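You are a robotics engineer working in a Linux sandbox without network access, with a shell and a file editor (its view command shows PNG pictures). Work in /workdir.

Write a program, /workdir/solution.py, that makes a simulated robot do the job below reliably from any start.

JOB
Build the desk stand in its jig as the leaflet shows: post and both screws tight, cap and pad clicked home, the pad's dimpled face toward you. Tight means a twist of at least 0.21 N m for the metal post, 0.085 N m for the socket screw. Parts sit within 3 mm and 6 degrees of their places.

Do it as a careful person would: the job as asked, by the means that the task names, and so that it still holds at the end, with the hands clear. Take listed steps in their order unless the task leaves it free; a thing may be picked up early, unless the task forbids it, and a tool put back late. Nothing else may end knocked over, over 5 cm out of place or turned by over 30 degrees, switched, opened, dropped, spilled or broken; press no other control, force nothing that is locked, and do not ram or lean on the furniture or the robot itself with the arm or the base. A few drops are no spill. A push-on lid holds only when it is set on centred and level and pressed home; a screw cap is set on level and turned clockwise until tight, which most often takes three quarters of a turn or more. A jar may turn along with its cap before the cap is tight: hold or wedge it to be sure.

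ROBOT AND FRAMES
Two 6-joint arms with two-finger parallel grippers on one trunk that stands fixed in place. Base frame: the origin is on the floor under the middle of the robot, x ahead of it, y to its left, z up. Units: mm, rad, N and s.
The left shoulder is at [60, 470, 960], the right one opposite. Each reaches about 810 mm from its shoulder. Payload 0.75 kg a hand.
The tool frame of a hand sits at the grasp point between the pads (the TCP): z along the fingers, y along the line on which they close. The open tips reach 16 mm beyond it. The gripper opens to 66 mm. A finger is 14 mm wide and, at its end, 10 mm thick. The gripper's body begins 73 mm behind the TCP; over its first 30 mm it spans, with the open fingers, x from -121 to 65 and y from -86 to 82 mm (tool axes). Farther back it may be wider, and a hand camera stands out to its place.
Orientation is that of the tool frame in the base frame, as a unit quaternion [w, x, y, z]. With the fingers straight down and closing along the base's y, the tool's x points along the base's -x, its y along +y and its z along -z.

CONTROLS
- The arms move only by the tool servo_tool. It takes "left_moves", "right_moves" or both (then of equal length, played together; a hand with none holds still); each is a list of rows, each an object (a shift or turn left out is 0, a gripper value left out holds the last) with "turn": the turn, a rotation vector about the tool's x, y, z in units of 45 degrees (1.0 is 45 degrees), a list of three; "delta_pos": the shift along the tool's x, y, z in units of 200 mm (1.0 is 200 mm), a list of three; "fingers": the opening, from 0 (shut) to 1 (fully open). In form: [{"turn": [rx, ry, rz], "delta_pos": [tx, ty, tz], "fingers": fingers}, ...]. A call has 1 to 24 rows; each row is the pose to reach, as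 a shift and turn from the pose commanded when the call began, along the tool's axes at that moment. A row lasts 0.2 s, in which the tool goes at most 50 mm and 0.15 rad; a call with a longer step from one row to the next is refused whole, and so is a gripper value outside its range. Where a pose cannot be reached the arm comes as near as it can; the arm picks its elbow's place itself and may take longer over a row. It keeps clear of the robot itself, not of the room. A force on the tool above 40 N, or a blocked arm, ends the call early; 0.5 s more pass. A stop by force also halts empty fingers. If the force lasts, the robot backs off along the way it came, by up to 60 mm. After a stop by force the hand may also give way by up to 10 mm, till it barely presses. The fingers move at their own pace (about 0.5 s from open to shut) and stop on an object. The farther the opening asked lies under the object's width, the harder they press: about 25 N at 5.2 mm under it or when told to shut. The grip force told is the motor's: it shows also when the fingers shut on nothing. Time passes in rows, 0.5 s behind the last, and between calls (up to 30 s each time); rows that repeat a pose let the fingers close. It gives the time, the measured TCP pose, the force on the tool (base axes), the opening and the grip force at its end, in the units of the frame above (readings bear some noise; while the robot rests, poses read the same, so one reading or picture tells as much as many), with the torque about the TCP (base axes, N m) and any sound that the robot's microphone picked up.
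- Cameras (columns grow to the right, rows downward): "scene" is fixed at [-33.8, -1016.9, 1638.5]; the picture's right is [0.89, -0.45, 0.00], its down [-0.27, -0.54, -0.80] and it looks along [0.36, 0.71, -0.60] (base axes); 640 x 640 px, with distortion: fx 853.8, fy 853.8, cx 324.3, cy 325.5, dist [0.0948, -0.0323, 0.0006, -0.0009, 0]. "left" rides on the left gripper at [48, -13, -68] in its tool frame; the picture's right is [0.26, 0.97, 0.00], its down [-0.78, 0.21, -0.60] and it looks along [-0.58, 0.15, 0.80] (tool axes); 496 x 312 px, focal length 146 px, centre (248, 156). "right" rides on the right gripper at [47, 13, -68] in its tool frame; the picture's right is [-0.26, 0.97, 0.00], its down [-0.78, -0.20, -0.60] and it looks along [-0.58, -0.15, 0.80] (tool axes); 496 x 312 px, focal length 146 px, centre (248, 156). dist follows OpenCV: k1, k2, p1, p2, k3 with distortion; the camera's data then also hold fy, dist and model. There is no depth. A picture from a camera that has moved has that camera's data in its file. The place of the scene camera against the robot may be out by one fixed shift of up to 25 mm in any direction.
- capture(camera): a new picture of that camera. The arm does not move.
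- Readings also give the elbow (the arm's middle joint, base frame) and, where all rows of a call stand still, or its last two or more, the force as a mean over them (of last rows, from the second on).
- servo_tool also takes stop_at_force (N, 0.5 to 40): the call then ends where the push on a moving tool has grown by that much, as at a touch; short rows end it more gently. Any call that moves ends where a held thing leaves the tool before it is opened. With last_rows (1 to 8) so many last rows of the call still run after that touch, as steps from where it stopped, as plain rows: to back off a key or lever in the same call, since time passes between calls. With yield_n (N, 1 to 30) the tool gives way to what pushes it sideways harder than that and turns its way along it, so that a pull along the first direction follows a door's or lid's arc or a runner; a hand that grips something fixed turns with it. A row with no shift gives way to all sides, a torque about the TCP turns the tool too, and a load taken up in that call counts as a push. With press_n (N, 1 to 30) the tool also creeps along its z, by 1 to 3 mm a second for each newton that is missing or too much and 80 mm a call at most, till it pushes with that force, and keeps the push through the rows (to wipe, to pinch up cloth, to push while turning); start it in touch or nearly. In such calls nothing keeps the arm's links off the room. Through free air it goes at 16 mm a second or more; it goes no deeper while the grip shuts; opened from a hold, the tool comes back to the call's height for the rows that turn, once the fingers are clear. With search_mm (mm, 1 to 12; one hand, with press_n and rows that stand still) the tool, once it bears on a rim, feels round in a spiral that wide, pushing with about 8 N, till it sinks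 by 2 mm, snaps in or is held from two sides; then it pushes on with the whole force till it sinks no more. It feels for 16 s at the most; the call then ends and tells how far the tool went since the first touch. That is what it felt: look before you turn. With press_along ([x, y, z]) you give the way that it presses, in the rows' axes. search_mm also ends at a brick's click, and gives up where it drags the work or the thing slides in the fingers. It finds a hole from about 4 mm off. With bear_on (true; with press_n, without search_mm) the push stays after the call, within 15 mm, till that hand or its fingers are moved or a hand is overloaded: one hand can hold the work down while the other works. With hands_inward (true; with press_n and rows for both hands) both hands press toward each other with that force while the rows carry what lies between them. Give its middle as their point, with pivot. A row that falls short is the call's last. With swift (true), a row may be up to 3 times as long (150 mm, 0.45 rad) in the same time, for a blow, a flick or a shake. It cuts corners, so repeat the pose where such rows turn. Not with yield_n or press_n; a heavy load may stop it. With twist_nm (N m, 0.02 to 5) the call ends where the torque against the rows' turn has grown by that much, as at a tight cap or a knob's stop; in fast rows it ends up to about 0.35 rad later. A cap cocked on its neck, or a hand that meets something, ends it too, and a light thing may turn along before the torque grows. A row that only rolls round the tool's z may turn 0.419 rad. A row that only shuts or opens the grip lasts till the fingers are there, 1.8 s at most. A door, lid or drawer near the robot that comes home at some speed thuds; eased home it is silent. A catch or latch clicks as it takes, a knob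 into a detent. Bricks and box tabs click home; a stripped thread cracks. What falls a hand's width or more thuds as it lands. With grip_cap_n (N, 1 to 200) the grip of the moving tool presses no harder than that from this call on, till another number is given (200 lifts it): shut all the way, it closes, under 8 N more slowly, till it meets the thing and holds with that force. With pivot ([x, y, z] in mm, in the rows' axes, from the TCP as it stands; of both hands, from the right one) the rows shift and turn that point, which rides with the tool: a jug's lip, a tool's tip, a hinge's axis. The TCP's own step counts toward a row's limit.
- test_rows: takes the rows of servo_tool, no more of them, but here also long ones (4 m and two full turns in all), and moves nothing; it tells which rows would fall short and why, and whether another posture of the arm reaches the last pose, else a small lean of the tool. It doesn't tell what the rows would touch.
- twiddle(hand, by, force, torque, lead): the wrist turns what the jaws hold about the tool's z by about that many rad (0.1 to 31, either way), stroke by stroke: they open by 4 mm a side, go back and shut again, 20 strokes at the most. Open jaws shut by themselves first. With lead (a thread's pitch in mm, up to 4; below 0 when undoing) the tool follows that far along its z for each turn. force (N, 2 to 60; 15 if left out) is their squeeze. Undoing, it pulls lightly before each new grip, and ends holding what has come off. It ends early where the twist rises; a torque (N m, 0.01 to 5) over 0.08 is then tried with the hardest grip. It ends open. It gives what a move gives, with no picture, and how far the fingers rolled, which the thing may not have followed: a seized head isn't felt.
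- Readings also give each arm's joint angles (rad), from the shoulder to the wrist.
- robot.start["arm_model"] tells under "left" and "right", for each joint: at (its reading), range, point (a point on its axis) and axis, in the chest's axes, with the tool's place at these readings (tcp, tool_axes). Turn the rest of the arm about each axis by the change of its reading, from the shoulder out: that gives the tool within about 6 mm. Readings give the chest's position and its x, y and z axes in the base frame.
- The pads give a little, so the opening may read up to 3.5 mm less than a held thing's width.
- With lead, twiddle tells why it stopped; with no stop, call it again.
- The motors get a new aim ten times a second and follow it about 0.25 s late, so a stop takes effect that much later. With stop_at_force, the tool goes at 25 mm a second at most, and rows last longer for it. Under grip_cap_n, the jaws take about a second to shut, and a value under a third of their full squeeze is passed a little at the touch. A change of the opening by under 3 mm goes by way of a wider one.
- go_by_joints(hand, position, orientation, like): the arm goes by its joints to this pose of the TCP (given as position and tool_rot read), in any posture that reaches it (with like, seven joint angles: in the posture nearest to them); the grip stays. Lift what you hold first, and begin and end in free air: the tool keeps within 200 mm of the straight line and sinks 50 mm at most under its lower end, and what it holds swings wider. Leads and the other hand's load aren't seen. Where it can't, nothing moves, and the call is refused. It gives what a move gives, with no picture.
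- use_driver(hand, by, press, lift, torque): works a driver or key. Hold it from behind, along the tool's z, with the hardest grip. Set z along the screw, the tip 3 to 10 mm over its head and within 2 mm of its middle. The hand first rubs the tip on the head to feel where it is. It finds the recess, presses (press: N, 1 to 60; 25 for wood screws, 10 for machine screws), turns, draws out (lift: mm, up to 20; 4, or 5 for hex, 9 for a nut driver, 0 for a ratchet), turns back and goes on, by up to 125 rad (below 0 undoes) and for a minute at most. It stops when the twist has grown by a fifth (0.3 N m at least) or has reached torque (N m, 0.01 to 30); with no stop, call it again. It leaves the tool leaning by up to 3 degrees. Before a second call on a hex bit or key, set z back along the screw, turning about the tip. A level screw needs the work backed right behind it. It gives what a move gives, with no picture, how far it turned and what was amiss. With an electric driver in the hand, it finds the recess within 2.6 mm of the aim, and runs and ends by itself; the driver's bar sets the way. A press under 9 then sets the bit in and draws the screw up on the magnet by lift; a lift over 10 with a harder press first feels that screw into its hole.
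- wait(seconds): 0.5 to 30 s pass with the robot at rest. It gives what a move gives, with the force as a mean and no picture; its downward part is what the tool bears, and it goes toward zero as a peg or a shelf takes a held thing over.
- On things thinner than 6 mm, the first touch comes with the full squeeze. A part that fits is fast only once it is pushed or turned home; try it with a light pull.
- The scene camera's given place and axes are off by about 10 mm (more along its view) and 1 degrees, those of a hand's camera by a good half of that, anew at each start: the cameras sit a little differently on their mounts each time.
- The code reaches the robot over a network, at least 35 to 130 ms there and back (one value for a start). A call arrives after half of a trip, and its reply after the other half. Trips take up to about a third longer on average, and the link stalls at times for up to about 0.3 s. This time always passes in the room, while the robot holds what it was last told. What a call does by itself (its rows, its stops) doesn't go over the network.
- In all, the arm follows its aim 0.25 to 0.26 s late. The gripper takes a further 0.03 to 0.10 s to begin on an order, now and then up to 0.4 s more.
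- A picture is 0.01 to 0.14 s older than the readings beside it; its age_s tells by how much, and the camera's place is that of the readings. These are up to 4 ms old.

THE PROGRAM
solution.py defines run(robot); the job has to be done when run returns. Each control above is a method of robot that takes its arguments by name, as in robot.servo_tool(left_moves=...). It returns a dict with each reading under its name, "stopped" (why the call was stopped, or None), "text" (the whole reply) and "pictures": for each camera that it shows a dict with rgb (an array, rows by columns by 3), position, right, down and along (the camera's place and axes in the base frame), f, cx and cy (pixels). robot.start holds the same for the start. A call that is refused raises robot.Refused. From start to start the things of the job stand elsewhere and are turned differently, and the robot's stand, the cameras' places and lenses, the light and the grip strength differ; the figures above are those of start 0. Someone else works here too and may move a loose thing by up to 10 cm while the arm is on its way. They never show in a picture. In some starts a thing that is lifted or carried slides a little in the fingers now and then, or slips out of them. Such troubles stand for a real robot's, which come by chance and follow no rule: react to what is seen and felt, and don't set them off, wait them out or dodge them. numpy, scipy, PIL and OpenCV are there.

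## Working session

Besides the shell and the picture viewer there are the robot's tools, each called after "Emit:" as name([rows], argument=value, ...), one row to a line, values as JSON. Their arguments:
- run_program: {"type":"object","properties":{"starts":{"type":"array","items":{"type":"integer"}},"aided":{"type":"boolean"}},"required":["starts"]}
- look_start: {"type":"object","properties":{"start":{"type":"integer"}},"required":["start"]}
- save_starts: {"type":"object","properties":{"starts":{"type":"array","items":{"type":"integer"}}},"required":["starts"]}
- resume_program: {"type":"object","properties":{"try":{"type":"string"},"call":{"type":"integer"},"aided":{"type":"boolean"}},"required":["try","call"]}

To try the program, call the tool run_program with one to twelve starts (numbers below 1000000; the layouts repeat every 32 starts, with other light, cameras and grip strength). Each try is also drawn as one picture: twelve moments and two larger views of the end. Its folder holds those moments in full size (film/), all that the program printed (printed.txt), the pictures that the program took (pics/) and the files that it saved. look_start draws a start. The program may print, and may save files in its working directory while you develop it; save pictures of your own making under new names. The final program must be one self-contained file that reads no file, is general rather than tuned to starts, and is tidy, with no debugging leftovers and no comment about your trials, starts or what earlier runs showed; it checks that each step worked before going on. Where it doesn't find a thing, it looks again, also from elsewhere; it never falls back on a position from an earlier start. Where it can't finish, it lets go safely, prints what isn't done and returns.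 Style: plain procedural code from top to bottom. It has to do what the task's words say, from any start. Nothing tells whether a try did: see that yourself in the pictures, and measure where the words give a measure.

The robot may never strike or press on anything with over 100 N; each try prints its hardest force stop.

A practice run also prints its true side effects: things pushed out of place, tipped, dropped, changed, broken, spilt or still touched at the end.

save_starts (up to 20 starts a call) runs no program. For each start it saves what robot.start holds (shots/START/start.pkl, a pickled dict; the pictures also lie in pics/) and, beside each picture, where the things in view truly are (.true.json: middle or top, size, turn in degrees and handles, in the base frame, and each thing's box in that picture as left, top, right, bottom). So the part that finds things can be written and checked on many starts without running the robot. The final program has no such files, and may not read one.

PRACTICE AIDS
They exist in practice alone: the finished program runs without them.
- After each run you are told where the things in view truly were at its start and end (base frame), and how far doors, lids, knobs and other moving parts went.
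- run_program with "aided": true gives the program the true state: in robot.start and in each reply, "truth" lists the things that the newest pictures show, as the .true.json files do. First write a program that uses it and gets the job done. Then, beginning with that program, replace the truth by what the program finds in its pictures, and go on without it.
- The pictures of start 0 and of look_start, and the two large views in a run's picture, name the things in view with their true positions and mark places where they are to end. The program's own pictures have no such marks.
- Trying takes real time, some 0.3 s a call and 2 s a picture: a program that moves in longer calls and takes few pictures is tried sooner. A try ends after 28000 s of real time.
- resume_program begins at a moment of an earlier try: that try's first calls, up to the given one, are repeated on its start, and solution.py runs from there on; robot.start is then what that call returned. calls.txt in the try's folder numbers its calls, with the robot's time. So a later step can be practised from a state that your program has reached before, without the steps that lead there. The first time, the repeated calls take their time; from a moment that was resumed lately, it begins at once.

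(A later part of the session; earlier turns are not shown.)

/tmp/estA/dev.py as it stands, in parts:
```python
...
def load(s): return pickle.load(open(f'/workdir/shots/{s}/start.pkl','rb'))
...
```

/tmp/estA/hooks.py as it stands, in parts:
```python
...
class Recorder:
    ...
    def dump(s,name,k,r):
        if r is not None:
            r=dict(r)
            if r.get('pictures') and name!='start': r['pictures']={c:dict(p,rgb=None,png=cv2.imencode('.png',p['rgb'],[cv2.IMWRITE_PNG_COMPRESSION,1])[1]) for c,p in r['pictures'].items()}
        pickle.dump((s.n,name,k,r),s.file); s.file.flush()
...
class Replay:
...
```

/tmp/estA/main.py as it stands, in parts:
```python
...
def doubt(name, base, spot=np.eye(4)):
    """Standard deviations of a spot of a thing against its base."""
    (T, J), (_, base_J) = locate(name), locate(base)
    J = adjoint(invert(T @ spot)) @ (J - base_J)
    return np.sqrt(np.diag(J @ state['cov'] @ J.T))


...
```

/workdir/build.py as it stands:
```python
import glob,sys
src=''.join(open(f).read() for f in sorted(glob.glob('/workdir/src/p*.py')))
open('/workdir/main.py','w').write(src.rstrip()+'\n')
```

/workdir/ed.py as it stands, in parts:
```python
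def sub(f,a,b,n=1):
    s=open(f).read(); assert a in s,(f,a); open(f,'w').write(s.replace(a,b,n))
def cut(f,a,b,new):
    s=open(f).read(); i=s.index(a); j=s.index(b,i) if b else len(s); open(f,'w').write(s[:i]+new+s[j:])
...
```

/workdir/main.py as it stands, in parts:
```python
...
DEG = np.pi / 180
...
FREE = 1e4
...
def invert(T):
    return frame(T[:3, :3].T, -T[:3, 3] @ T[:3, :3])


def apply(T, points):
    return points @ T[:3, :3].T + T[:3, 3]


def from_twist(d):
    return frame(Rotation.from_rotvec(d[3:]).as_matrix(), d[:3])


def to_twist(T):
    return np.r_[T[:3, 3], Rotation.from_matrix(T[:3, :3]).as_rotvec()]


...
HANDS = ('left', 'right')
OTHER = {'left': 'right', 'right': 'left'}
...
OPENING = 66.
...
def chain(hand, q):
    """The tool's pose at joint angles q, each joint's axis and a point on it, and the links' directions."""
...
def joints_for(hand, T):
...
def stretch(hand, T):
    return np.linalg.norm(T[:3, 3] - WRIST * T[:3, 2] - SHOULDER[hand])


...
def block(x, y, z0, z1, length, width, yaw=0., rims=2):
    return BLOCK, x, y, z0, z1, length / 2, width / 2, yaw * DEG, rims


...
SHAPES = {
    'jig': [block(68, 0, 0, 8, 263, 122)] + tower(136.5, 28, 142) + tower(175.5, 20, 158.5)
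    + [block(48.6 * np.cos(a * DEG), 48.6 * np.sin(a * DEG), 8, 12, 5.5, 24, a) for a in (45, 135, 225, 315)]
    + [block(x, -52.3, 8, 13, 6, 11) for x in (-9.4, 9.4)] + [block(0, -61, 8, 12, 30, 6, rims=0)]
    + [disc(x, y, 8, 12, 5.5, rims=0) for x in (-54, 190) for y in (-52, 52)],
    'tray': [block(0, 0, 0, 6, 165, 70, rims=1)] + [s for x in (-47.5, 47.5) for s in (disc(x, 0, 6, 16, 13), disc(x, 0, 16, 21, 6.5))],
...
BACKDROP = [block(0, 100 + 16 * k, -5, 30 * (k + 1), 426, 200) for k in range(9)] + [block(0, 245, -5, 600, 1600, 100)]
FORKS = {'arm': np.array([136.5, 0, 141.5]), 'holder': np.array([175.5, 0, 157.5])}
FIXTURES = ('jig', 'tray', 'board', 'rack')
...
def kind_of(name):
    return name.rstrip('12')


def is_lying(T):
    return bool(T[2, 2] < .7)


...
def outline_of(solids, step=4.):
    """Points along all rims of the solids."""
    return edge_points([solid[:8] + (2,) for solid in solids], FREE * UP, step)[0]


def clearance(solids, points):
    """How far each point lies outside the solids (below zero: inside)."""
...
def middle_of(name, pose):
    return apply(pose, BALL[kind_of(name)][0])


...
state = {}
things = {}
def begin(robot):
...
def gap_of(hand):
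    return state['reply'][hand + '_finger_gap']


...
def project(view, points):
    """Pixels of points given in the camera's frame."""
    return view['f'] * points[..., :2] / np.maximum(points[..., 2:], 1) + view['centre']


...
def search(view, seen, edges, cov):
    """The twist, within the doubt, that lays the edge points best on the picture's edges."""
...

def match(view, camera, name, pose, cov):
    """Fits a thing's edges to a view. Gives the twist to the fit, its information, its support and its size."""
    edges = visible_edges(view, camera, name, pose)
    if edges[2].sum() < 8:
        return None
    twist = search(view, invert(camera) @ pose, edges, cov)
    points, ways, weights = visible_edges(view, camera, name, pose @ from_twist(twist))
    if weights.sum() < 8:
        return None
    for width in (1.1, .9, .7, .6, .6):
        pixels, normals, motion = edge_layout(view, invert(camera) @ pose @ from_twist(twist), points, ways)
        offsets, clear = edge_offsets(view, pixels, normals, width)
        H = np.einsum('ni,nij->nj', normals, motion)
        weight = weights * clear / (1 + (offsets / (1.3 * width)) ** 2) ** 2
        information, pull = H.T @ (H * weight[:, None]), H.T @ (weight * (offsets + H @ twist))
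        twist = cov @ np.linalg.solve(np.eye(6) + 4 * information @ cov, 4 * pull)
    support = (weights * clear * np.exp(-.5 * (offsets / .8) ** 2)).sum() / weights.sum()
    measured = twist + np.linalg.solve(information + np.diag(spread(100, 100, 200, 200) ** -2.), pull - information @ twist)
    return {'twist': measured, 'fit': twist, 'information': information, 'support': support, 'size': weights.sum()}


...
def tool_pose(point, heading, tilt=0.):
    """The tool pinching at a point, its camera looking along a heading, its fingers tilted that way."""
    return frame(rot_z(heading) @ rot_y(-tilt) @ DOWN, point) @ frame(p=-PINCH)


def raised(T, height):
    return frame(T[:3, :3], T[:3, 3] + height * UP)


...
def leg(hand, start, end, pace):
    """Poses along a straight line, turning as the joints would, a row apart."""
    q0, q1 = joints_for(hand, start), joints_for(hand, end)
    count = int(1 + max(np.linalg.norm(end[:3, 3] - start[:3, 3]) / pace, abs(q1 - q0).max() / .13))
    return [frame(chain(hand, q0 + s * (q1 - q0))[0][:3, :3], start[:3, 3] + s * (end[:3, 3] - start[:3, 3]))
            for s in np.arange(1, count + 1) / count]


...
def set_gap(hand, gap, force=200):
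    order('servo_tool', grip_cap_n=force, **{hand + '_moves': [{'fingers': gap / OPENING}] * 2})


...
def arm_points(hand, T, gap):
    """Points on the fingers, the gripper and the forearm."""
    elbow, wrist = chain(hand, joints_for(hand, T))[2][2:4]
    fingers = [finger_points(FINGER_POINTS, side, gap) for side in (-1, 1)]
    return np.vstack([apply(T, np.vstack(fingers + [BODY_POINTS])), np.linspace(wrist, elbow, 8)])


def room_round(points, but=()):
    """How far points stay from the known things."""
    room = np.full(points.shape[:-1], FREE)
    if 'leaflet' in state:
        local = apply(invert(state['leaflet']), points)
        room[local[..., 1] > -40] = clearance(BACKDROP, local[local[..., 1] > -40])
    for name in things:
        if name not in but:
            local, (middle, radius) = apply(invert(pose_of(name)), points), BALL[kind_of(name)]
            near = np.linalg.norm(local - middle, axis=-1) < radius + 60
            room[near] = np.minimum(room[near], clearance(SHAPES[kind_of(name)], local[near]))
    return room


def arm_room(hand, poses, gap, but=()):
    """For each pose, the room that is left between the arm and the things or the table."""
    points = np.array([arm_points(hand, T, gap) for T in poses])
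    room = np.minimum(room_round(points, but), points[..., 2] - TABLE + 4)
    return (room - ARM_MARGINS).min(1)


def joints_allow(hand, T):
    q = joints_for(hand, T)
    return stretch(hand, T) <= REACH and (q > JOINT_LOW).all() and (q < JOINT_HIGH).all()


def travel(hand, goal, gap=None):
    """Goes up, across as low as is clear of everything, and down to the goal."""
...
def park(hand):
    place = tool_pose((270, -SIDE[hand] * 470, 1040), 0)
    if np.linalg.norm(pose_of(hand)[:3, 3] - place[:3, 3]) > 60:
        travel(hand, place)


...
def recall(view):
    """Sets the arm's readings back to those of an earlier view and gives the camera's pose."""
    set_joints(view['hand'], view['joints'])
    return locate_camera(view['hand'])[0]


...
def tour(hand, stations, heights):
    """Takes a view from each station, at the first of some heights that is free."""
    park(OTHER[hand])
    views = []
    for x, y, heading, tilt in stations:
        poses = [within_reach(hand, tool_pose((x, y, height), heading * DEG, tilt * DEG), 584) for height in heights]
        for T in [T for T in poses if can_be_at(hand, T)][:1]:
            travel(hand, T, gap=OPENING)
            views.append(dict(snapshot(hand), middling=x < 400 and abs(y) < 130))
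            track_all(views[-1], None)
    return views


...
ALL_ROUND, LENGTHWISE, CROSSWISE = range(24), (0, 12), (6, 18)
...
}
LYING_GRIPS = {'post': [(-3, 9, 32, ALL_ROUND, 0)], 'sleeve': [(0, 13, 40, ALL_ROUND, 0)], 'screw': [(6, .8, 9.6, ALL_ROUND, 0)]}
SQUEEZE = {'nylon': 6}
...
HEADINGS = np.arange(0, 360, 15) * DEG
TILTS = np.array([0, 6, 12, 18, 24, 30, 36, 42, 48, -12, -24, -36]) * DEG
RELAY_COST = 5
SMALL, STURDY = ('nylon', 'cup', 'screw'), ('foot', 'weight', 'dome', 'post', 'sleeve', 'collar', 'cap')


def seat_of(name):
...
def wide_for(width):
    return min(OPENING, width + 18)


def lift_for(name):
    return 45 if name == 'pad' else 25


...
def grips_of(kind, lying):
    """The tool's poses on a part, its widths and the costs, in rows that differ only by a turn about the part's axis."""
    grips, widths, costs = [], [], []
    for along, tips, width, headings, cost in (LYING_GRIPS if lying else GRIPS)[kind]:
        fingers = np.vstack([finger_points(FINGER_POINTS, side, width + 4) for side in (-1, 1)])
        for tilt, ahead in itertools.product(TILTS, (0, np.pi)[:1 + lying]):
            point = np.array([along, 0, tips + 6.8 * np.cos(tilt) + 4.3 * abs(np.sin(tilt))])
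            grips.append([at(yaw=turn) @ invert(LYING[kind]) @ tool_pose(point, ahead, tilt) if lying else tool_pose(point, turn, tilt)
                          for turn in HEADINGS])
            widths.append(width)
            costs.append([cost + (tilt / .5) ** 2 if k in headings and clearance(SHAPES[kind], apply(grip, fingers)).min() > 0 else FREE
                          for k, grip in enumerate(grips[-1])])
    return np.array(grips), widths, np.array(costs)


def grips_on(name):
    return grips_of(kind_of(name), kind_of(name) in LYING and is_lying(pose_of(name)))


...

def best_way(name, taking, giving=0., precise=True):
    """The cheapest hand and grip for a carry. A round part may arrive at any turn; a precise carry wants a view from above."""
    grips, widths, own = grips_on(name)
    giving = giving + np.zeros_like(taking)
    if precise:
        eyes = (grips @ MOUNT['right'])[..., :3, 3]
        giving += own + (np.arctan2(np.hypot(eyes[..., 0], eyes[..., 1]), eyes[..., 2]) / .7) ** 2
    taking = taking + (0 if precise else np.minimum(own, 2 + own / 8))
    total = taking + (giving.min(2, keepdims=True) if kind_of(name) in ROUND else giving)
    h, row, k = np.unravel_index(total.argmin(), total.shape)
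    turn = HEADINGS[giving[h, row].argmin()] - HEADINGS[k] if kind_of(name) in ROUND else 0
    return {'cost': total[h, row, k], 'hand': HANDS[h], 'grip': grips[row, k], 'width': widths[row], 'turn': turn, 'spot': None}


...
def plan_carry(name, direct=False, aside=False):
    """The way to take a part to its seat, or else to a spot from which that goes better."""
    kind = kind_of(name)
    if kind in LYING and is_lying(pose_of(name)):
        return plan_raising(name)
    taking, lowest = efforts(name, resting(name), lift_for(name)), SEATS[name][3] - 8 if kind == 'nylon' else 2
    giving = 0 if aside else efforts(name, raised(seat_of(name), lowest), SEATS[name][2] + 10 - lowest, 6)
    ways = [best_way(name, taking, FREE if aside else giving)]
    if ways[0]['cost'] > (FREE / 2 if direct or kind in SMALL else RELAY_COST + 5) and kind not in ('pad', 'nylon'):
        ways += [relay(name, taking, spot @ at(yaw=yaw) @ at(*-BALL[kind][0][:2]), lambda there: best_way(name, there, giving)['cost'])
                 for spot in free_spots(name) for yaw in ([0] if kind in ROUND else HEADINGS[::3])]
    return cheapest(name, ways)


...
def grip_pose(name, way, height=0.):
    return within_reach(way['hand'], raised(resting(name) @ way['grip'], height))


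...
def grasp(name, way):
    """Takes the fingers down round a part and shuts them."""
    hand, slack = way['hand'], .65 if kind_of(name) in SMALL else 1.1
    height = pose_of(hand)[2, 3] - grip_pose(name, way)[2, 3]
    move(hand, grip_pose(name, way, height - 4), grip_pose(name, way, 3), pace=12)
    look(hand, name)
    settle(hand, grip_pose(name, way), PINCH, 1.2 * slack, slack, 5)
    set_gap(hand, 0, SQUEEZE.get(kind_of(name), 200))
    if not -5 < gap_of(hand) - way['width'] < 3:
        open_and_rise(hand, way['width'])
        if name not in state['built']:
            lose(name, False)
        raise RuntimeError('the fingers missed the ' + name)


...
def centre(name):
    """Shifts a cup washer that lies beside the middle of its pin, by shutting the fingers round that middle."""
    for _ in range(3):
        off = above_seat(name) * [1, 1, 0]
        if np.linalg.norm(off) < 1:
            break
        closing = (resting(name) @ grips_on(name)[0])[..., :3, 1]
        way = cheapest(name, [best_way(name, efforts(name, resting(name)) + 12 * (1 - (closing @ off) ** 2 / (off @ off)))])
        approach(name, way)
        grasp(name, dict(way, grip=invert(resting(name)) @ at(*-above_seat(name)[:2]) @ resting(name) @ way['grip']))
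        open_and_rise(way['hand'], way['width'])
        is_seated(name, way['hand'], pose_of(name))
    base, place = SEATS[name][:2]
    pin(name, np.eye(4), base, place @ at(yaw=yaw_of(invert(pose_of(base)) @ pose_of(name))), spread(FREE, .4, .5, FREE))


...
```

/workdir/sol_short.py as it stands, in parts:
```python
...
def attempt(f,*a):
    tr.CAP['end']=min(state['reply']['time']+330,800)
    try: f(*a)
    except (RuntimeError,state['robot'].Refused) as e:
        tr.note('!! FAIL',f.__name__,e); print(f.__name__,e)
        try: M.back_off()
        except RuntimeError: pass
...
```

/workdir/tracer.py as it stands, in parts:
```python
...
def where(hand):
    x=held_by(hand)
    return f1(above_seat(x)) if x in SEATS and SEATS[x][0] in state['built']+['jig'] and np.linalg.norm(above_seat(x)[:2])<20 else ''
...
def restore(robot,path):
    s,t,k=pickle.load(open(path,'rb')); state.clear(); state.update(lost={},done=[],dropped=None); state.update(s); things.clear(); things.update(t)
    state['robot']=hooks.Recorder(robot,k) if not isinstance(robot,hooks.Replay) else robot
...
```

View /workdir/runs/040_start12/film.png

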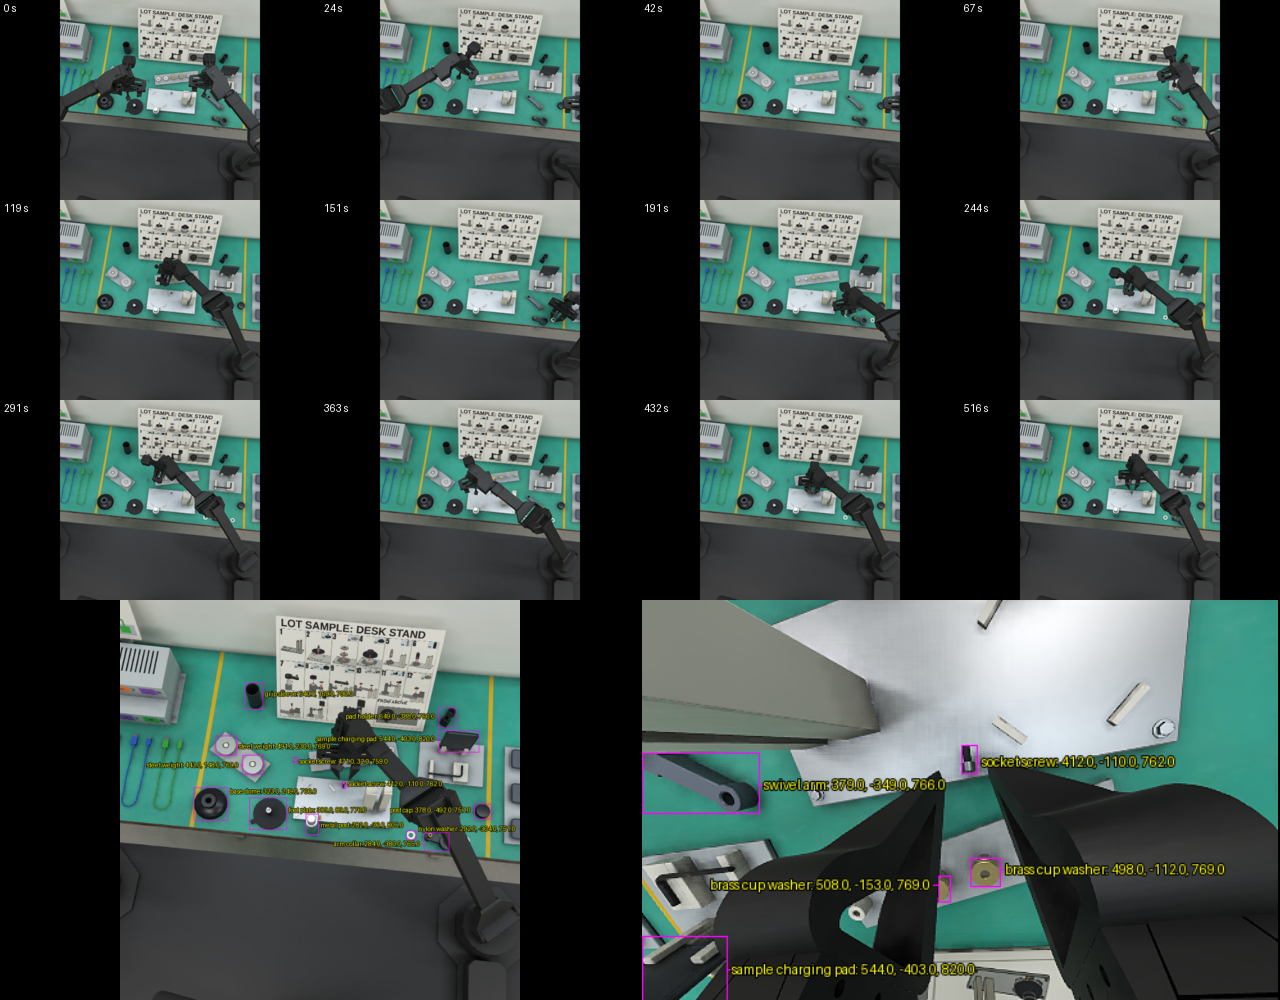

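```bash
cd /workdir && cat > solution.py <<'P'
import sys,os; os.environ['OPENBLAS_NUM_THREADS']='1'; sys.path.insert(0,'/workdir')
import main as M, numpy as np, pickle, itertools
from main import *
def run(robot):
    M.begin(robot); h='right'; out=[]
    T0=chain(h,state['joints'][h])[0]
    for y,z,(tilt,hd) in itertools.product((-450,-270,-80),(757,800),[(0,a) for a in (0,90,180,270)]+[(t,a) for t in (24,48) for a in range(0,360,45)]):
        xs=np.arange(370,220,-10.); Ts=[tool_pose((x,y,z),hd*DEG,tilt*DEG) for x in xs]
        ok=[joints_allow(h,T) for T in Ts]
        if sum(ok)<4: continue
        Ts=[T for T,o in zip(Ts,ok) if o]; xs=xs[ok]
        pre=leg(h,T0,Ts[0],1e3); pre=[pre[int(len(pre)*s)] for s in (.25,.5,.75)]
        rows=[{'delta_pos':(d[:3]/200).tolist(),'turn':(d[3:]/(45*DEG)).tolist()} for d in (to_twist(invert(T0)@T) for T in pre+Ts)]
        try: t=robot.test_rows(right_moves=rows)['text']
        except robot.Refused as e: t='REF '+str(e)
        out.append((y,z,tilt,hd,xs,Ts,t))
    pickle.dump(out,open('out.pkl','wb')); print(len(out))
P
```

```text
(no output)
```

Emit:
run_program(starts=[0])

```text
start 0: the program ran to its end; ended at 10 s after 96 calls; force stops 0; side effects: none; picture: runs/041_start0/film.png
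truly, at the start (base frame, mm): foot plate middle [363.0, 71.0, 776.0], turned 0.0 degrees; steel weight middle [525.0, 226.0, 769.0], turned -91.0 degrees; steel weight middle [522.0, 131.0, 769.0], turned -91.0 degrees; base dome middle [404.0, 213.0, 766.0], turned 24.0 degrees; grip sleeve middle [627.0, 192.0, 790.0], turned 33.0 degrees; arm collar middle [376.0, -308.0, 765.0], turned -114.0 degrees; swivel arm middle [553.0, -270.0, 766.0], turned 162.0 degrees; pad holder middle [461.0, -293.0, 766.0], turned 103.0 degrees; nylon washer middle [558.0, 54.0, 767.0], turned -90.0 degrees; brass cup washer middle [558.0, -32.0, 769.0], turned -90.0 degrees; nylon washer middle [558.0, 11.0, 767.0], turned -90.0 degrees; brass cup washer middle [558.0, -75.0, 769.0], turned -90.0 degrees; metal post middle [445.0, 314.0, 805.0], turned 137.0 degrees; post cap middle [432.0, -410.0, 757.0], turned -170.0 degrees; sample charging pad middle [585.0, -443.0, 820.0], turned -91.0 degrees; socket screw middle [596.0, 127.0, 759.0], turned -139.0 degrees
truly, at the end (base frame, mm): foot plate middle [363.0, 71.0, 776.0], turned 0.0 degrees; steel weight middle [525.0, 226.0, 769.0], turned -91.0 degrees; steel weight middle [522.0, 131.0, 769.0], turned -91.0 degrees; base dome middle [404.0, 213.0, 766.0], turned 24.0 degrees; grip sleeve middle [627.0, 192.0, 790.0], turned 33.0 degrees; arm collar middle [376.0, -308.0, 765.0], turned -114.0 degrees; swivel arm middle [553.0, -270.0, 766.0], turned 162.0 degrees; pad holder middle [461.0, -293.0, 766.0], turned 103.0 degrees; nylon washer middle [558.0, 54.0, 767.0], turned -90.0 degrees; brass cup washer middle [558.0, -32.0, 769.0], turned -90.0 degrees; nylon washer middle [558.0, 11.0, 767.0], turned -90.0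 degrees; brass cup washer middle [558.0, -75.0, 769.0], turned -90.0 degrees; metal post middle [445.0, 314.0, 805.0], turned 137.0 degrees; post cap middle [432.0, -410.0, 757.0], turned -170.0 degrees; sample charging pad middle [585.0, -443.0, 820.0], turned -91.0 degrees; socket screw middle [596.0, 127.0, 759.0], turned -139.0 degrees
96
```

```bash
cd /workdir && python - <<'P'
import pickle,re,numpy as np
from main import *
out=pickle.load(open('runs/041_start0/out.pkl','rb'))
print(out[0][-1][:600])
for y,z,tilt,hd,xs,Ts,t in out:
    if 'body' in t or 'REF' in t: print(y,z,tilt,hd,xs[[0,-1]],re.sub(r'\s+',' ',t)[:230])
P
```

```text
every row is in reach
-450 757 0 90 [370. 230.] right hand would fall short: row 17, 18 (row 17: the arm would meet the robot's body; short by 11.0 mm and 0.0 rad; no clear posture reaches the last pose from here; it does with the tool turned by [-0.192, 0.192, 0.0] rad about t
-450 757 0 270 [370. 230.] right hand would fall short: row 16, 17, 18 (row 16: the arm would meet the robot's body; short by 7.0 mm and 0.0 rad; no clear posture reaches the last pose from here; it does with the tool turned by [0.0, 0.262, 0.0] rad about t
-450 757 24 45 [370. 250.] right hand would fall short: row 15, 16 (row 15: the arm would meet the robot's body; short by 12.0 mm and 0.0 rad; no clear posture reaches the last pose from here; it does with the tool turned by [-0.017, 0.244, 0.087] rad about
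-450 757 24 90 [370. 230.] right hand would fall short: row 17, 18 (row 17: the arm would meet the robot's body; short by 12.0 mm and 0.0 rad; no clear posture reaches the last pose from here; it does with the tool turned by [0.0, 0.244, 0.105] rad about th
-450 757 24 270 [370. 230.] right hand would fall short: row 16, 17, 18 (row 16: the arm would meet the robot's body; short by 8.0 mm and 0.0 rad; no clear posture reaches the last pose from here; it does with the tool turned by [0.0, 0.244, -0.105] rad abou
-450 757 24 315 [370. 230.] right hand would fall short: row 14, 15, 16, 17, 18 (row 14: the arm would meet the robot's body; short by 4.0 mm and 0.0 rad; no clear posture reaches the last pose from here; it does with the tool turned by [0.017, 0.506, -0.14]
-450 757 48 45 [270. 230.] right hand would fall short: row 3, 4, 5, 6, 7, 8 (row 3: the arm would meet the robot's body; short by 23.0 mm and 0.82 rad; no clear posture reaches the last pose from here)
-450 800 0 90 [370. 230.] right hand would fall short: row 18 (row 18: the arm would meet the robot's body; short by 10.0 mm and 0.0 rad; no clear posture reaches the last pose from here; it does with the tool turned by [-0.192, 0.192, 0.0] rad about the b
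-450 800 0 270 [370. 230.] right hand would fall short: row 17, 18 (row 17: the arm would meet the robot's body; short by 5.0 mm and 0.0 rad; no clear posture reaches the last pose from here; it does with the tool turned by [0.0, 0.262, 0.0] rad about the b
-450 800 24 45 [370. 230.] right hand would fall short: row 16, 17, 18 (row 16: the arm would meet the robot's body; short by 8.0 mm and 0.0 rad; no clear posture reaches the last pose from here; it does with the tool turned by [-0.367, 0.367, 0.0] rad abou
-450 800 24 90 [370. 230.] right hand would fall short: row 17, 18 (row 17: the arm would meet the robot's body; short by 6.0 mm and 0.0 rad; no clear posture reaches the last pose from here; it does with the tool turned by [-0.192, 0.175, 0.07] rad about t
-450 800 24 270 [370. 230.] right hand would fall short: row 18 (row 18: the arm would meet the robot's body; short by 10.0 mm and 0.0 rad; no clear posture reaches the last pose from here; it does with the tool turned by [0.0, 0.244, -0.105] rad about the b
-450 800 24 315 [370. 230.] right hand would fall short: row 16, 17, 18 (row 16: the arm would meet the robot's body; short by 13.0 mm and 0.0 rad; no clear posture reaches the last pose from here; it does with the tool turned by [-0.332, 0.349, -0.209] rad 
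-450 800 48 90 [370. 240.] right hand would fall short: row 17 (row 17: the arm would meet the robot's body; short by 10.0 mm and 0.0 rad; no clear posture reaches the last pose from here; it does with the tool turned by [-0.192, 0.122, 0.14] rad about the 
-450 800 48 270 [370. 230.] right hand would fall short: row 18 (row 18: the arm would meet the robot's body; short by 6.0 mm and 0.0 rad; no clear posture reaches the last pose from here; it does with the tool turned by [0.0, 0.175, -0.192] rad about the ba
-270 757 0 90 [370. 230.] right hand would fall short: row 18 (row 18: the arm would meet the robot's body; short by 5.0 mm and 0.0 rad; no clear posture reaches the last pose from here; it does with the tool turned by [-0.192, 0.192, 0.0] rad about the ba
-270 757 0 270 [370. 230.] right hand would fall short: row 18 (row 18: the arm would meet the robot's body; short by 10.0 mm and 0.0 rad; no clear posture reaches the last pose from here; it does with the tool turned by [0.0, 0.262, 0.0] rad about the base
-270 757 24 0 [370. 230.] right hand would fall short: row 15, 16, 17, 18 (row 15: the arm would meet the robot's body; short by 11.0 mm and 0.0 rad; no clear posture reaches the last pose from here; it does with the tool turned by [0.0, 0.524, 0.017] rad 
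-270 757 24 90 [370. 230.] right hand would fall short: row 17, 18 (row 17: the arm would meet the robot's body; short by 12.0 mm and 0.0 rad; no clear posture reaches the last pose from here; it does with the tool turned by [-0.192, 0.175, 0.07] rad about 
-270 757 24 270 [370. 230.] right hand would fall short: row 16, 17, 18 (row 16: the arm would meet the robot's body; short by 5.0 mm and 0.0 rad; no clear posture reaches the last pose from here; it does with the tool turned by [0.0, 0.244, -0.105] rad abou
-270 757 24 315 [370. 230.] right hand would fall short: row 15, 16, 17, 18 (row 15: the arm would meet the robot's body; short by 11.0 mm and 0.0 rad; no clear posture reaches the last pose from here; it does with the tool turned by [0.017, 0.506, -0.14] ra
-270 757 48 270 [370. 240.] right hand would fall short: row 15, 16, 17 (row 15: the arm would meet the robot's body; short by 4.0 mm and 0.0 rad; no clear posture reaches the last pose from here; it does with the tool turned by [0.0, 0.175, -0.192] rad abou
-270 757 48 315 [370. 230.] right hand would fall short: row 11, 12, 13, 14, 15, 16, 17, 18 (row 11: the arm would meet the robot's body; short by 10.0 mm and 0.0 rad; no clear posture reaches the last pose from here)
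-270 800 24 90 [370. 230.] right hand would fall short: row 18 (row 18: the arm would meet the robot's body; short by 4.0 mm and 0.0 rad; no clear posture reaches the last pose from here; it does with the tool turned by [-0.192, 0.175, 0.07] rad about the b
-270 800 24 270 [370. 230.] right hand would fall short: row 18 (row 18: the arm would meet the robot's body; short by 4.0 mm and 0.0 rad; no clear posture reaches the last pose from here; it does with the tool turned by [0.0, 0.244, -0.105] rad about the ba
-270 800 24 315 [370. 230.] right hand would fall short: row 18 (row 18: the arm would meet the robot's body; short by 5.0 mm and 0.0 rad; no clear posture reaches the last pose from here; it does with the tool turned by [-0.175, 0.175, -0.105] rad about the
-270 800 48 0 [370. 230.] right hand would fall short: row 13, 14, 15, 16, 17, 18 (row 13: the arm would meet the robot's body; short by 7.0 mm and 0.0 rad; no clear posture reaches the last pose from here; it does with the tool turned by [0.0, 0.262, 0.0]
-270 800 48 270 [370. 230.] right hand would fall short: row 18 (row 18: the arm would meet the robot's body; short by 6.0 mm and 0.0 rad; no clear posture reaches the last pose from here; it does with the tool turned by [0.0, 0.175, -0.192] rad about the ba
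-270 800 48 315 [370. 230.] right hand would fall short: row 15, 16, 17, 18 (row 15: the arm would meet the robot's body; short by 5.0 mm and 0.0 rad; no clear posture reaches the last pose from here; it does with the tool turned by [0.087, 0.436, -0.262] ra
-80 757 0 90 [370. 230.] right hand would fall short: row 18 (row 18: the arm would meet the robot's body; short by 5.0 mm and 0.0 rad; no clear posture reaches the last pose from here; it does with the tool turned by [-0.192, 0.192, 0.0] rad about the ba
-80 757 0 270 [370. 230.] right hand would fall short: row 18 (row 18: the arm would meet the robot's body; short by 5.0 mm and 0.0 rad; no clear posture reaches the last pose from here; it does with the tool turned by [0.0, 0.262, 0.0] rad about the base 
-80 757 24 0 [370. 230.] right hand would fall short: row 15, 16, 17, 18 (row 15: the arm would meet the robot's body; short by 9.0 mm and 0.0 rad; no clear posture reaches the last pose from here; it does with the tool turned by [0.0, 0.524, 0.017] rad a
-80 757 24 45 [370. 230.] right hand would fall short: row 15, 16, 17, 18 (row 15: the arm would meet the robot's body; short by 8.0 mm and 0.0 rad; no clear posture reaches the last pose from here; it does with the tool turned by [-0.017, 0.506, 0.157] ra
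-80 757 24 90 [370. 230.] right hand would fall short: row 17, 18 (row 17: the arm would meet the robot's body; short by 13.0 mm and 0.0 rad; no clear posture reaches the last pose from here; it does with the tool turned by [-0.192, 0.175, 0.07] rad about 
-80 757 24 270 [370. 230.] right hand would fall short: row 17, 18 (row 17: the arm would meet the robot's body; short by 12.0 mm and 0.0 rad; no clear posture reaches the last pose from here; it does with the tool turned by [0.0, 0.244, -0.105] rad about t
-80 757 24 315 [370. 230.] right hand would fall short: row 15, 16, 17, 18 (row 15: the arm would meet the robot's body; short by 9.0 mm and 0.0 rad; no clear posture reaches the last pose from here; it does with the tool turned by [0.017, 0.506, -0.14] rad
-80 757 48 0 [370. 230.] right hand would fall short: row 11, 12, 13, 14, 15, 16, 17, 18 (row 11: the arm would meet the robot's body; short by 12.0 mm and 0.0 rad; no clear posture reaches the last pose from here)
-80 757 48 45 [270. 230.] right hand would fall short: row 3, 4, 5, 6, 7, 8 (row 3: the arm would meet the robot's body; short by 27.0 mm and 0.175 rad; no clear posture reaches the last pose from here)
-80 757 48 90 [370. 230.] right hand would fall short: row 16, 17, 18 (row 16: the arm would meet the robot's body; short by 8.0 mm and 0.0 rad; no clear posture reaches the last pose from here; it does with the tool turned by [0.0, 0.175, 0.192] rad about
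-80 757 48 315 [370. 230.] right hand would fall short: row 11, 12, 13, 14, 15, 16, 17, 18 (row 11: the arm would meet the robot's body; short by 8.0 mm and 0.0 rad; no clear posture reaches the last pose from here)
-80 800 24 45 [370. 230.] right hand would fall short: row 18 (row 18: the arm would meet the robot's body; short by 4.0 mm and 0.0 rad; no clear posture reaches the last pose from here; it does with the tool turned by [-0.192, 0.192, 0.0] rad about the ba
-80 800 24 90 [370. 230.] right hand would fall short: row 18 (row 18: the arm would meet the robot's body; short by 4.0 mm and 0.0 rad; no clear posture reaches the last pose from here; it does with the tool turned by [-0.192, 0.175, 0.07] rad about the b
-80 800 48 0 [370. 230.] right hand would fall short: row 13, 14, 15, 16, 17, 18 (row 13: the arm would meet the robot's body; short by 6.0 mm and 0.0 rad; no clear posture reaches the last pose from here; it does with the tool turned by [0.0, 0.262, 0.0]
-80 800 48 45 [370. 230.] right hand would fall short: row 15, 16, 17, 18 (row 15: the arm would meet the robot's body; short by 11.0 mm and 0.0 rad; no clear posture reaches the last pose from here; it does with the tool turned by [-0.087, 0.436, 0.279] r
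-80 800 48 90 [370. 230.] right hand would fall short: row 18 (row 18: the arm would meet the robot's body; short by 7.0 mm and 0.0 rad; no clear posture reaches the last pose from here; it does with the tool turned by [-0.192, 0.122, 0.14] rad about the b
-80 800 48 270 [280. 230.] right hand would fall short: row 9 (row 9: the arm would meet the robot's body; short by 6.0 mm and 0.0 rad; no clear posture reaches the last pose from here; it does with the tool turned by [0.192, 0.122, -0.14] rad about the bas
-80 800 48 315 [370. 230.] right hand would fall short: row 16, 17, 18 (row 16: the arm would meet the robot's body; short by 13.0 mm and 0.0 rad; no clear posture reaches the last pose from here; it does with the tool turned by [0.087, 0.436, -0.262] rad a
```

```bash
cd /workdir && python - <<'P'
import pickle,re,numpy as np
from main import *
out=pickle.load(open('runs/041_start0/out.pkl','rb'))
good=[];bad=[];info=[]
for y,z,tilt,hd,xs,Ts,t in out:
    m=re.search(r'fall short: row ([\d, ]+)\(',t)
    if m and 'body' not in t: continue
    rows=[int(a) for a in re.findall(r'\d+',m.group(1))] if m else []
    if rows and rows[0]<=4: continue
    for k,T in enumerate(Ts):
        P=arm_points('right',T,66)[:-8]
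        (bad if k+4 in rows else good).append(P)
        if k+4 not in rows: info.append((y,z,tilt,hd,xs[k]))
good,bad=np.array(good),np.array(bad); print(len(good),len(bad))
for Z in range(850,1000,20):
    X=np.where(bad[...,2]<Z,bad[...,0],1e3).min(1); g=np.where(good[...,2]<Z,good[...,0],1e3).min(1)
    print(Z,np.sort(X)[-6:].round(),(g<X.max()).sum(),np.sort(g)[:4].round())
P
```

```text
1186 125
850 [168. 170. 170. 174. 174. 175.] 102 [106. 106. 116. 116.]
870 [164. 165. 166. 167. 167. 174.] 110 [106. 106. 116. 116.]
890 [164. 164. 164. 164. 166. 174.] 126 [106. 106. 116. 116.]
910 [164. 164. 164. 164. 166. 174.] 165 [106. 106. 106. 106.]
930 [164. 164. 164. 164. 166. 174.] 179 [106. 106. 106. 106.]
950 [164. 164. 164. 164. 164. 174.] 212 [86. 86. 90. 96.]
970 [164. 164. 164. 164. 164. 174.] 221 [86. 86. 90. 96.]
990 [164. 164. 164. 164. 164. 174.] 228 [86. 86. 90. 96.]
```

```bash
cd /workdir && cp main.py m040.py && cat > t21.py <<'P'
"""dev: replay 040 and dump the close looks"""
import sys,os,pickle,copy; os.environ['OPENBLAS_NUM_THREADS']='1'; sys.path.insert(0,'/workdir'); os.environ['NOSHOT']='1'
import main as M, hooks, numpy as np, tracer as tr, sol_short as S
from main import state,things
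s=int(sys.argv[1]); run=f'/workdir/runs/040_start{s}'
os.makedirs(f'/tmp/r{s}',exist_ok=True); os.chdir(f'/tmp/r{s}')
k=pickle.load(open(run+'/ck_survey.pkl','rb'))[2]
R=hooks.Replay(run,k); tr.restore(R,run+'/ck_survey.pkl')
dump=[]
g=M.backing
def b(name,pose,views,doubt=(2.5,5)):
    r=g(name,pose,views,doubt)
    if doubt[0]==1: dump.append((s,R.n,r,pose,copy.deepcopy({k:v for k,v in state.items() if k not in('robot','mat','reply')}),copy.deepcopy(things),views))
    return r
M.backing=b
try:
    for k in (0,1): S.attempt(S.nylon,'nylon%d'%(k+1),(2*s+k)%6)
    if s%3==0 and 'nylon2' in things: S.attempt(S.flat,'nylon2')
    S.attempt(S.drop,'screw1'); S.attempt(S.raising,'screw1')
except hooks.Diverged as e: print('diverged',e)
pickle.dump(dump,open(f'/tmp/close_{s}.pkl','wb')); print(s,len(dump),R.n)
P
time (echo 12 13 14 15 16 17 18 19 20 21 | xargs -n1 -P2 python t21.py 2>&1 | grep -v "^nylon\|^flat\|^raising\|^drop")
```

```text
13 2 150
14 3 205
12 6 293
15 3 228
16 6 214
17 6 208
18 3 201
19 2 215
21 2 201
20 8 248
real	2m23.496s
user	4m39.096s
sys	0m1.641s
```

```bash
cd /workdir && cat > t22.py <<'P'
import pickle,numpy as np,cv2,main as M
from main import *
def stands_out(view,name,pose):
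    seen=invert(recall(view))@pose; mask=np.zeros(view['free'].shape,np.uint8)
    for solid in SHAPES[kind_of(name)]:
        cv2.fillConvexPoly(mask,cv2.convexHull(project(view,apply(seen,outline_of([solid]))).round().astype(np.int32)),1)
    near,far=(cv2.dilate(mask,np.ones((k,k)))>0 for k in (5,11))
    inside,ring=view['rgb'][(mask>0)&view['free']].astype(float),view['rgb'][far&~near&view['free']].astype(float)
    if len(inside)<20 or len(ring)<20: return np.nan,np.nan
    usual=np.median(ring,axis=0)
    return [np.clip(abs(c-usual).max(1)/(usual.max()+40)*5,0,1).mean() for c in (inside,ring)]
out=[]
for s in range(12,22):
    for s,n,r,pose,st,th,views in pickle.load(open(f'/tmp/close_{s}.pkl','rb')):
        state.clear(); state.update(st); things.clear(); things.update(th)
        v=np.array([stands_out(w,'screw1',pose) for w in views]); d=np.nanmean(v[:,0]-v[:,1])
        w=views[-1]; u=project(w,apply(invert(recall(w)),middle_of('screw1',pose))).astype(int)
        p=cv2.getRectSubPix(w['rgb'],(50,50),(float(u[0]),float(u[1]))); p=cv2.resize(p,None,fx=3,fy=3,interpolation=cv2.INTER_CUBIC)
        cv2.putText(p,f'{s}:{n} '+'L'*is_lying(pose),(2,14),0,.5,(255,0,0),1); cv2.putText(p,'%.2f %.2f'%(r,d),(2,144),0,.6,(255,0,255),2); out.append(p)
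out+=[0*out[0]]*(-len(out)%9)
cv2.imwrite('v/a.png',np.vstack([np.hstack(out[i:i+9]) for i in range(0,len(out),9)])[...,::-1])
P
python t22.py 2>&1 | tail -3
```

```text
(no output)
```

View /workdir/v/a.png

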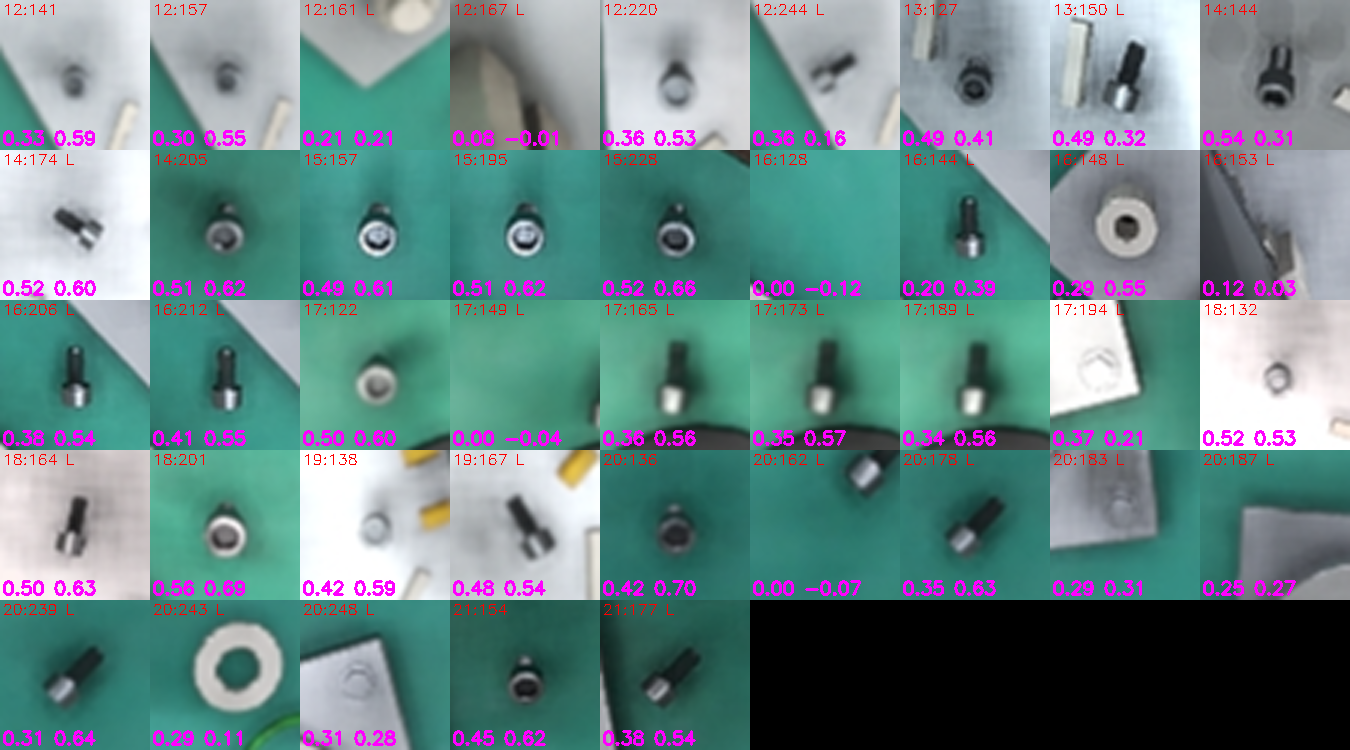

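```bash
cd /workdir && cat ed.py t16.py && python - <<'P'
from ed import *
# contrast of a screw on the ground
sub(v,'''def match(view, camera, name, pose, cov):''','''def contrast_of(view, seen, name):
    """How much a thing's silhouette differs in colour from the ring round it."""
    mask = np.zeros(view['free'].shape, np.uint8)
    for solid in SHAPES[kind_of(name)]:
        cv2.fillConvexPoly(mask, cv2.convexHull(project(view, apply(seen, outline_of([solid]))).round().astype(np.int32)), 1)
    near, far = (cv2.dilate(mask, np.ones((size, size))) > 0 for size in (5, 11))
    inside, ring = view['rgb'][(mask > 0) & view['free']], view['rgb'][far & ~near & view['free']]
    if min(len(inside), len(ring)) < 8:
        return 0.
    usual = np.median(ring, axis=0)
    inside, ring = (np.clip(5 * abs(colours - usual).max(1) / (usual.max() + 40), 0, 1).mean() for colours in (inside, ring))
    return inside - ring


def match(view, camera, name, pose, cov):''')
sub(v,'''    measured = twist + np.linalg''','''    if name in SCREWS and pose[2, 3] < TABLE + 20:
        support += .5 * contrast_of(view, invert(camera) @ pose @ from_twist(twist), name) - .15
    measured = twist + np.linalg''')
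# the robot's platform
sub(g,'''FORKS = {''','''PLATFORM = [block(0, 0, 0, 880, 344, 2000)]
FORKS = {''')
sub(m,'''    room = np.full(points.shape[:-1], FREE)
    if 'leaflet' in state:
        local = apply(invert(state['leaflet']), points)
        room[local[..., 1] > -40] = clearance(BACKDROP, local[local[..., 1] > -40])''','''    room = clearance(PLATFORM, points)
    if 'leaflet' in state:
        local = apply(invert(state['leaflet']), points)
        room[local[..., 1] > -40] = clearance(BACKDROP, local[local[..., 1] > -40])''')
sub(m,'"""How far points stay from the known things."""','"""How far points stay from the known things and from the robot\'s platform."""')
P
grep -n "wide_for\|spare" src/*.py
```

```text
def sub(f,a,b,n=1):
    s=open(f).read(); assert a in s,(f,a); open(f,'w').write(s.replace(a,b,n))
def cut(f,a,b,new):
    s=open(f).read(); i=s.index(a); j=s.index(b,i) if b else len(s); open(f,'w').write(s[:i]+new+s[j:])
g,k,v,m,f,h,j=['src/p%d_%s.py'%(i+1,n) for i,n in enumerate('geometry filter sight motion finding handling job'.split())]
from sv import *
import pickle,resource
for run in sys.argv[1:]:
    views,T=load_views(run); t=time.time(); sc=[]; lp=M.likely_poses; M.likely_poses=lambda n,*a:(lambda r:(sc.extend(r) if n=='screw1' else 0,r)[1])(lp(n,*a)); find_things(views); M.likely_poses=lp
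    pickle.dump(({k:v for k,v in state.items() if k!='robot'},dict(things)),open(f'/tmp/sv_{run}.pkl','wb'))
    true=[np.array(x['centre']) for x in T if 'socket' in x['name']]
    J=invert(pose_of('jig'))
    print(run,'%.0fs %dMB'%(time.time()-t,resource.getrusage(0).ru_maxrss/1000),[x.astype(int).tolist() for x in true])
    print('   ',' '.join('%s%.0f'%(n[:3],min([np.linalg.norm((P-pose_of(n))[:2,3]) for k,P,_ in dbg.true_poses(T) if k==kind_of(n)]+[99])) for n in things))
    print('   ',' '.join(('*' if any(np.linalg.norm((p[:3,3]-x)[:2])<10 for x in true) else '')+'%d,%d,%d(j%d,%d)'%(*p[:3,3],*apply(J,p[:3,3])[:2]) for p in sc[:8]),flush=True)
src/p6_handling.py:58:def wide_for(width):
src/p6_handling.py:90:def efforts(name, pose, lift=25, spare=18):
src/p6_handling.py:99:                room = np.minimum(*(arm_room(hand, [raised(T, up) for T in poses[able]], min(OPENING, widths[row] + spare), [name])
src/p6_handling.py:195:    travel(hand, grip_pose(name, way, clear + 30), gap=wide_for(way['width']))
```

```bash
cd /workdir && python - <<'P'
from ed import *
sub(h,'''LYING_GRIPS = {'post': [(-3, 9, 32, ALL_ROUND, 0)], 'sleeve': [(0, 13, 40, ALL_ROUND, 0)], 'screw': [(6, .8, 9.6, ALL_ROUND, 0)]}''',
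'''LYING_GRIPS = {'post': [(-3, 9, 32, LENGTHWISE, 0)], 'sleeve': [(0, 13, 40, LENGTHWISE, 0)],
               'screw': [(6, .8, 9.6, LENGTHWISE, 0), (.2, .8, 18.5, CROSSWISE, 6)]}''')
cut(h,'def wide_for','def lift_for','')
sub(h,'''itertools.product(TILTS, (0, np.pi)[:1 + lying]):''','''itertools.product(TILTS, HEADINGS[list(headings)] if lying else [0]):''')
sub(h,'''            costs.append([cost + (tilt / .5) ** 2 if k in headings and clearance(SHAPES[kind], apply(grip, fingers)).min() > 0 else FREE
                          for k, grip in enumerate(grips[-1])])''','''            costs.append([cost + (tilt / .5) ** 2 if (lying or k in headings) and clearance(SHAPES[kind], apply(grip, fingers)).min() > 0
                          else FREE for k, grip in enumerate(grips[-1])])''')
cut(h,'def efforts','def best_way','''def grip_room(name, hand, poses, gap, lift):
    return np.minimum(*(arm_room(hand, [raised(T, up) for T in poses], min(OPENING, gap), [name]) for up in (0, lift)))


def efforts(name, pose, lift=25, spares=SPARES):
    """For each hand and grip, what it costs to hold a part at a pose and to lift it from there; FREE where it can't."""
    grips, widths, own = grips_on(name)
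    costs = np.full((len(HANDS), *own.shape), FREE)
    for h, hand in enumerate(HANDS):
        for row, poses in enumerate(pose @ grips):
            able = [k for k, T in enumerate(poses)
                    if own[row, k] < FREE and abs(T[2, 1]) < .3 and joints_allow(hand, T) and joints_allow(hand, raised(T, lift))]
            for narrow, spare in enumerate(spares):
                room = grip_room(name, hand, poses[able], widths[row] + spare, lift) if able else []
                for k, free in zip(able, room):
                    q, far = joints_for(hand, poses[k]), max(0, stretch(hand, poses[k]) - 545)
                    if free > 0:
                        costs[h, row, k] = ((q[5] / 2.2) ** 2 + (q[3] / .8) ** 2 + (far / 25) ** 2 + 8 * abs(poses[k, 2, 1])
                                            + 6 / (free + 1) + 6 * narrow)
                able = [k for k, free in zip(able, room) if -spare / 3 < free <= 0]
    return costs


''')
sub(h,'''RELAY_COST = 5
''','''RELAY_COST = 5
# How much wider than a part the fingers open: as a rule, and where room is short.
SPARES = (18, 8)
''')
sub(h,'SEATS[name][2] + 10 - lowest, 6)','SEATS[name][2] + 10 - lowest, [6])')
sub(h,'''    park(OTHER[hand])
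    travel(hand, grip_pose(name, way, clear + 30), gap=wide_for(way['width']))''','''    roomy = grip_room(name, hand, [grip_pose(name, way)], way['width'] + SPARES[0], 25)[0] > -.5
    park(OTHER[hand])
    travel(hand, grip_pose(name, way, clear + 30), gap=min(OPENING, way['width'] + SPARES[0 if roomy else 1]))''')
sub(h,'''    set_gap(hand, 0, SQUEEZE.get(kind_of(name), 200))
    if not''','''    for _ in range(3):
        set_gap(hand, 0, SQUEEZE.get(kind_of(name), 200))
        if gap_of(hand) < way['width'] + .5:
            break
    if not''')
P
python build.py && cat > t23.py <<'P'
import pickle,time,numpy as np,main as M
from main import *
for s,k in ((13,1),(16,4),(12,5),(19,1),(21,1),(17,2),(20,2),(14,1),(18,1)):
    s,n,r,pose,st,th,views=pickle.load(open(f'/tmp/close_{s}.pkl','rb'))[k]
    state.clear(); state.update(st); things.clear(); things.update(th); state['mat']=pickle.load(open(f'runs/040_start{s}/ck_survey.pkl','rb'))[0]['mat']
    t=time.time()
    try:
        w=plan_carry('screw1'); T=grip_pose('screw1',w)
        print(s,n,w['hand'],'cost %.1f w %.1f tilt %.0f'%(w['cost'],w['width'],np.arccos(-T[2,2])/DEG),w['spot'][:2,3].round(),'lying'*is_lying(w['spot']),'room',grip_room('screw1',w['hand'],[T],w['width']+18,25).round(1),'%.0fs'%(time.time()-t))
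    except RuntimeError as e: print(s,n,e,'%.0fs'%(time.time()-t))
P
python t23.py
```

```text
13 150 right cost 13.5 w 18.5 tilt 3 [504.  -8.] lying room [1.8] 22s
16 206 right cost 15.6 w 9.6 tilt 19 [ 286. -413.] lying room [-2.] 20s
12 244 right cost 10.0 w 9.6 tilt 24 [ 290. -270.]  room [1.] 2s
19 167 left cost 8.3 w 9.6 tilt 24 [320. 300.]  room [0.6] 3s
21 177 left cost 11.1 w 9.6 tilt 6 [267. 304.] lying room [3.7] 18s
17 165 left cost 11.2 w 9.6 tilt 0 [271. 143.] lying room [1.6] 23s
20 178 left cost 10.4 w 9.6 tilt 0 [271. 173.] lying room [5.5] 27s
14 174 right cost 6.9 w 9.6 tilt 24 [ 335. -450.]  room [1.1] 2s
18 164 right cost 8.3 w 9.6 tilt 24 [ 335. -450.]  room [1.1] 2s
```

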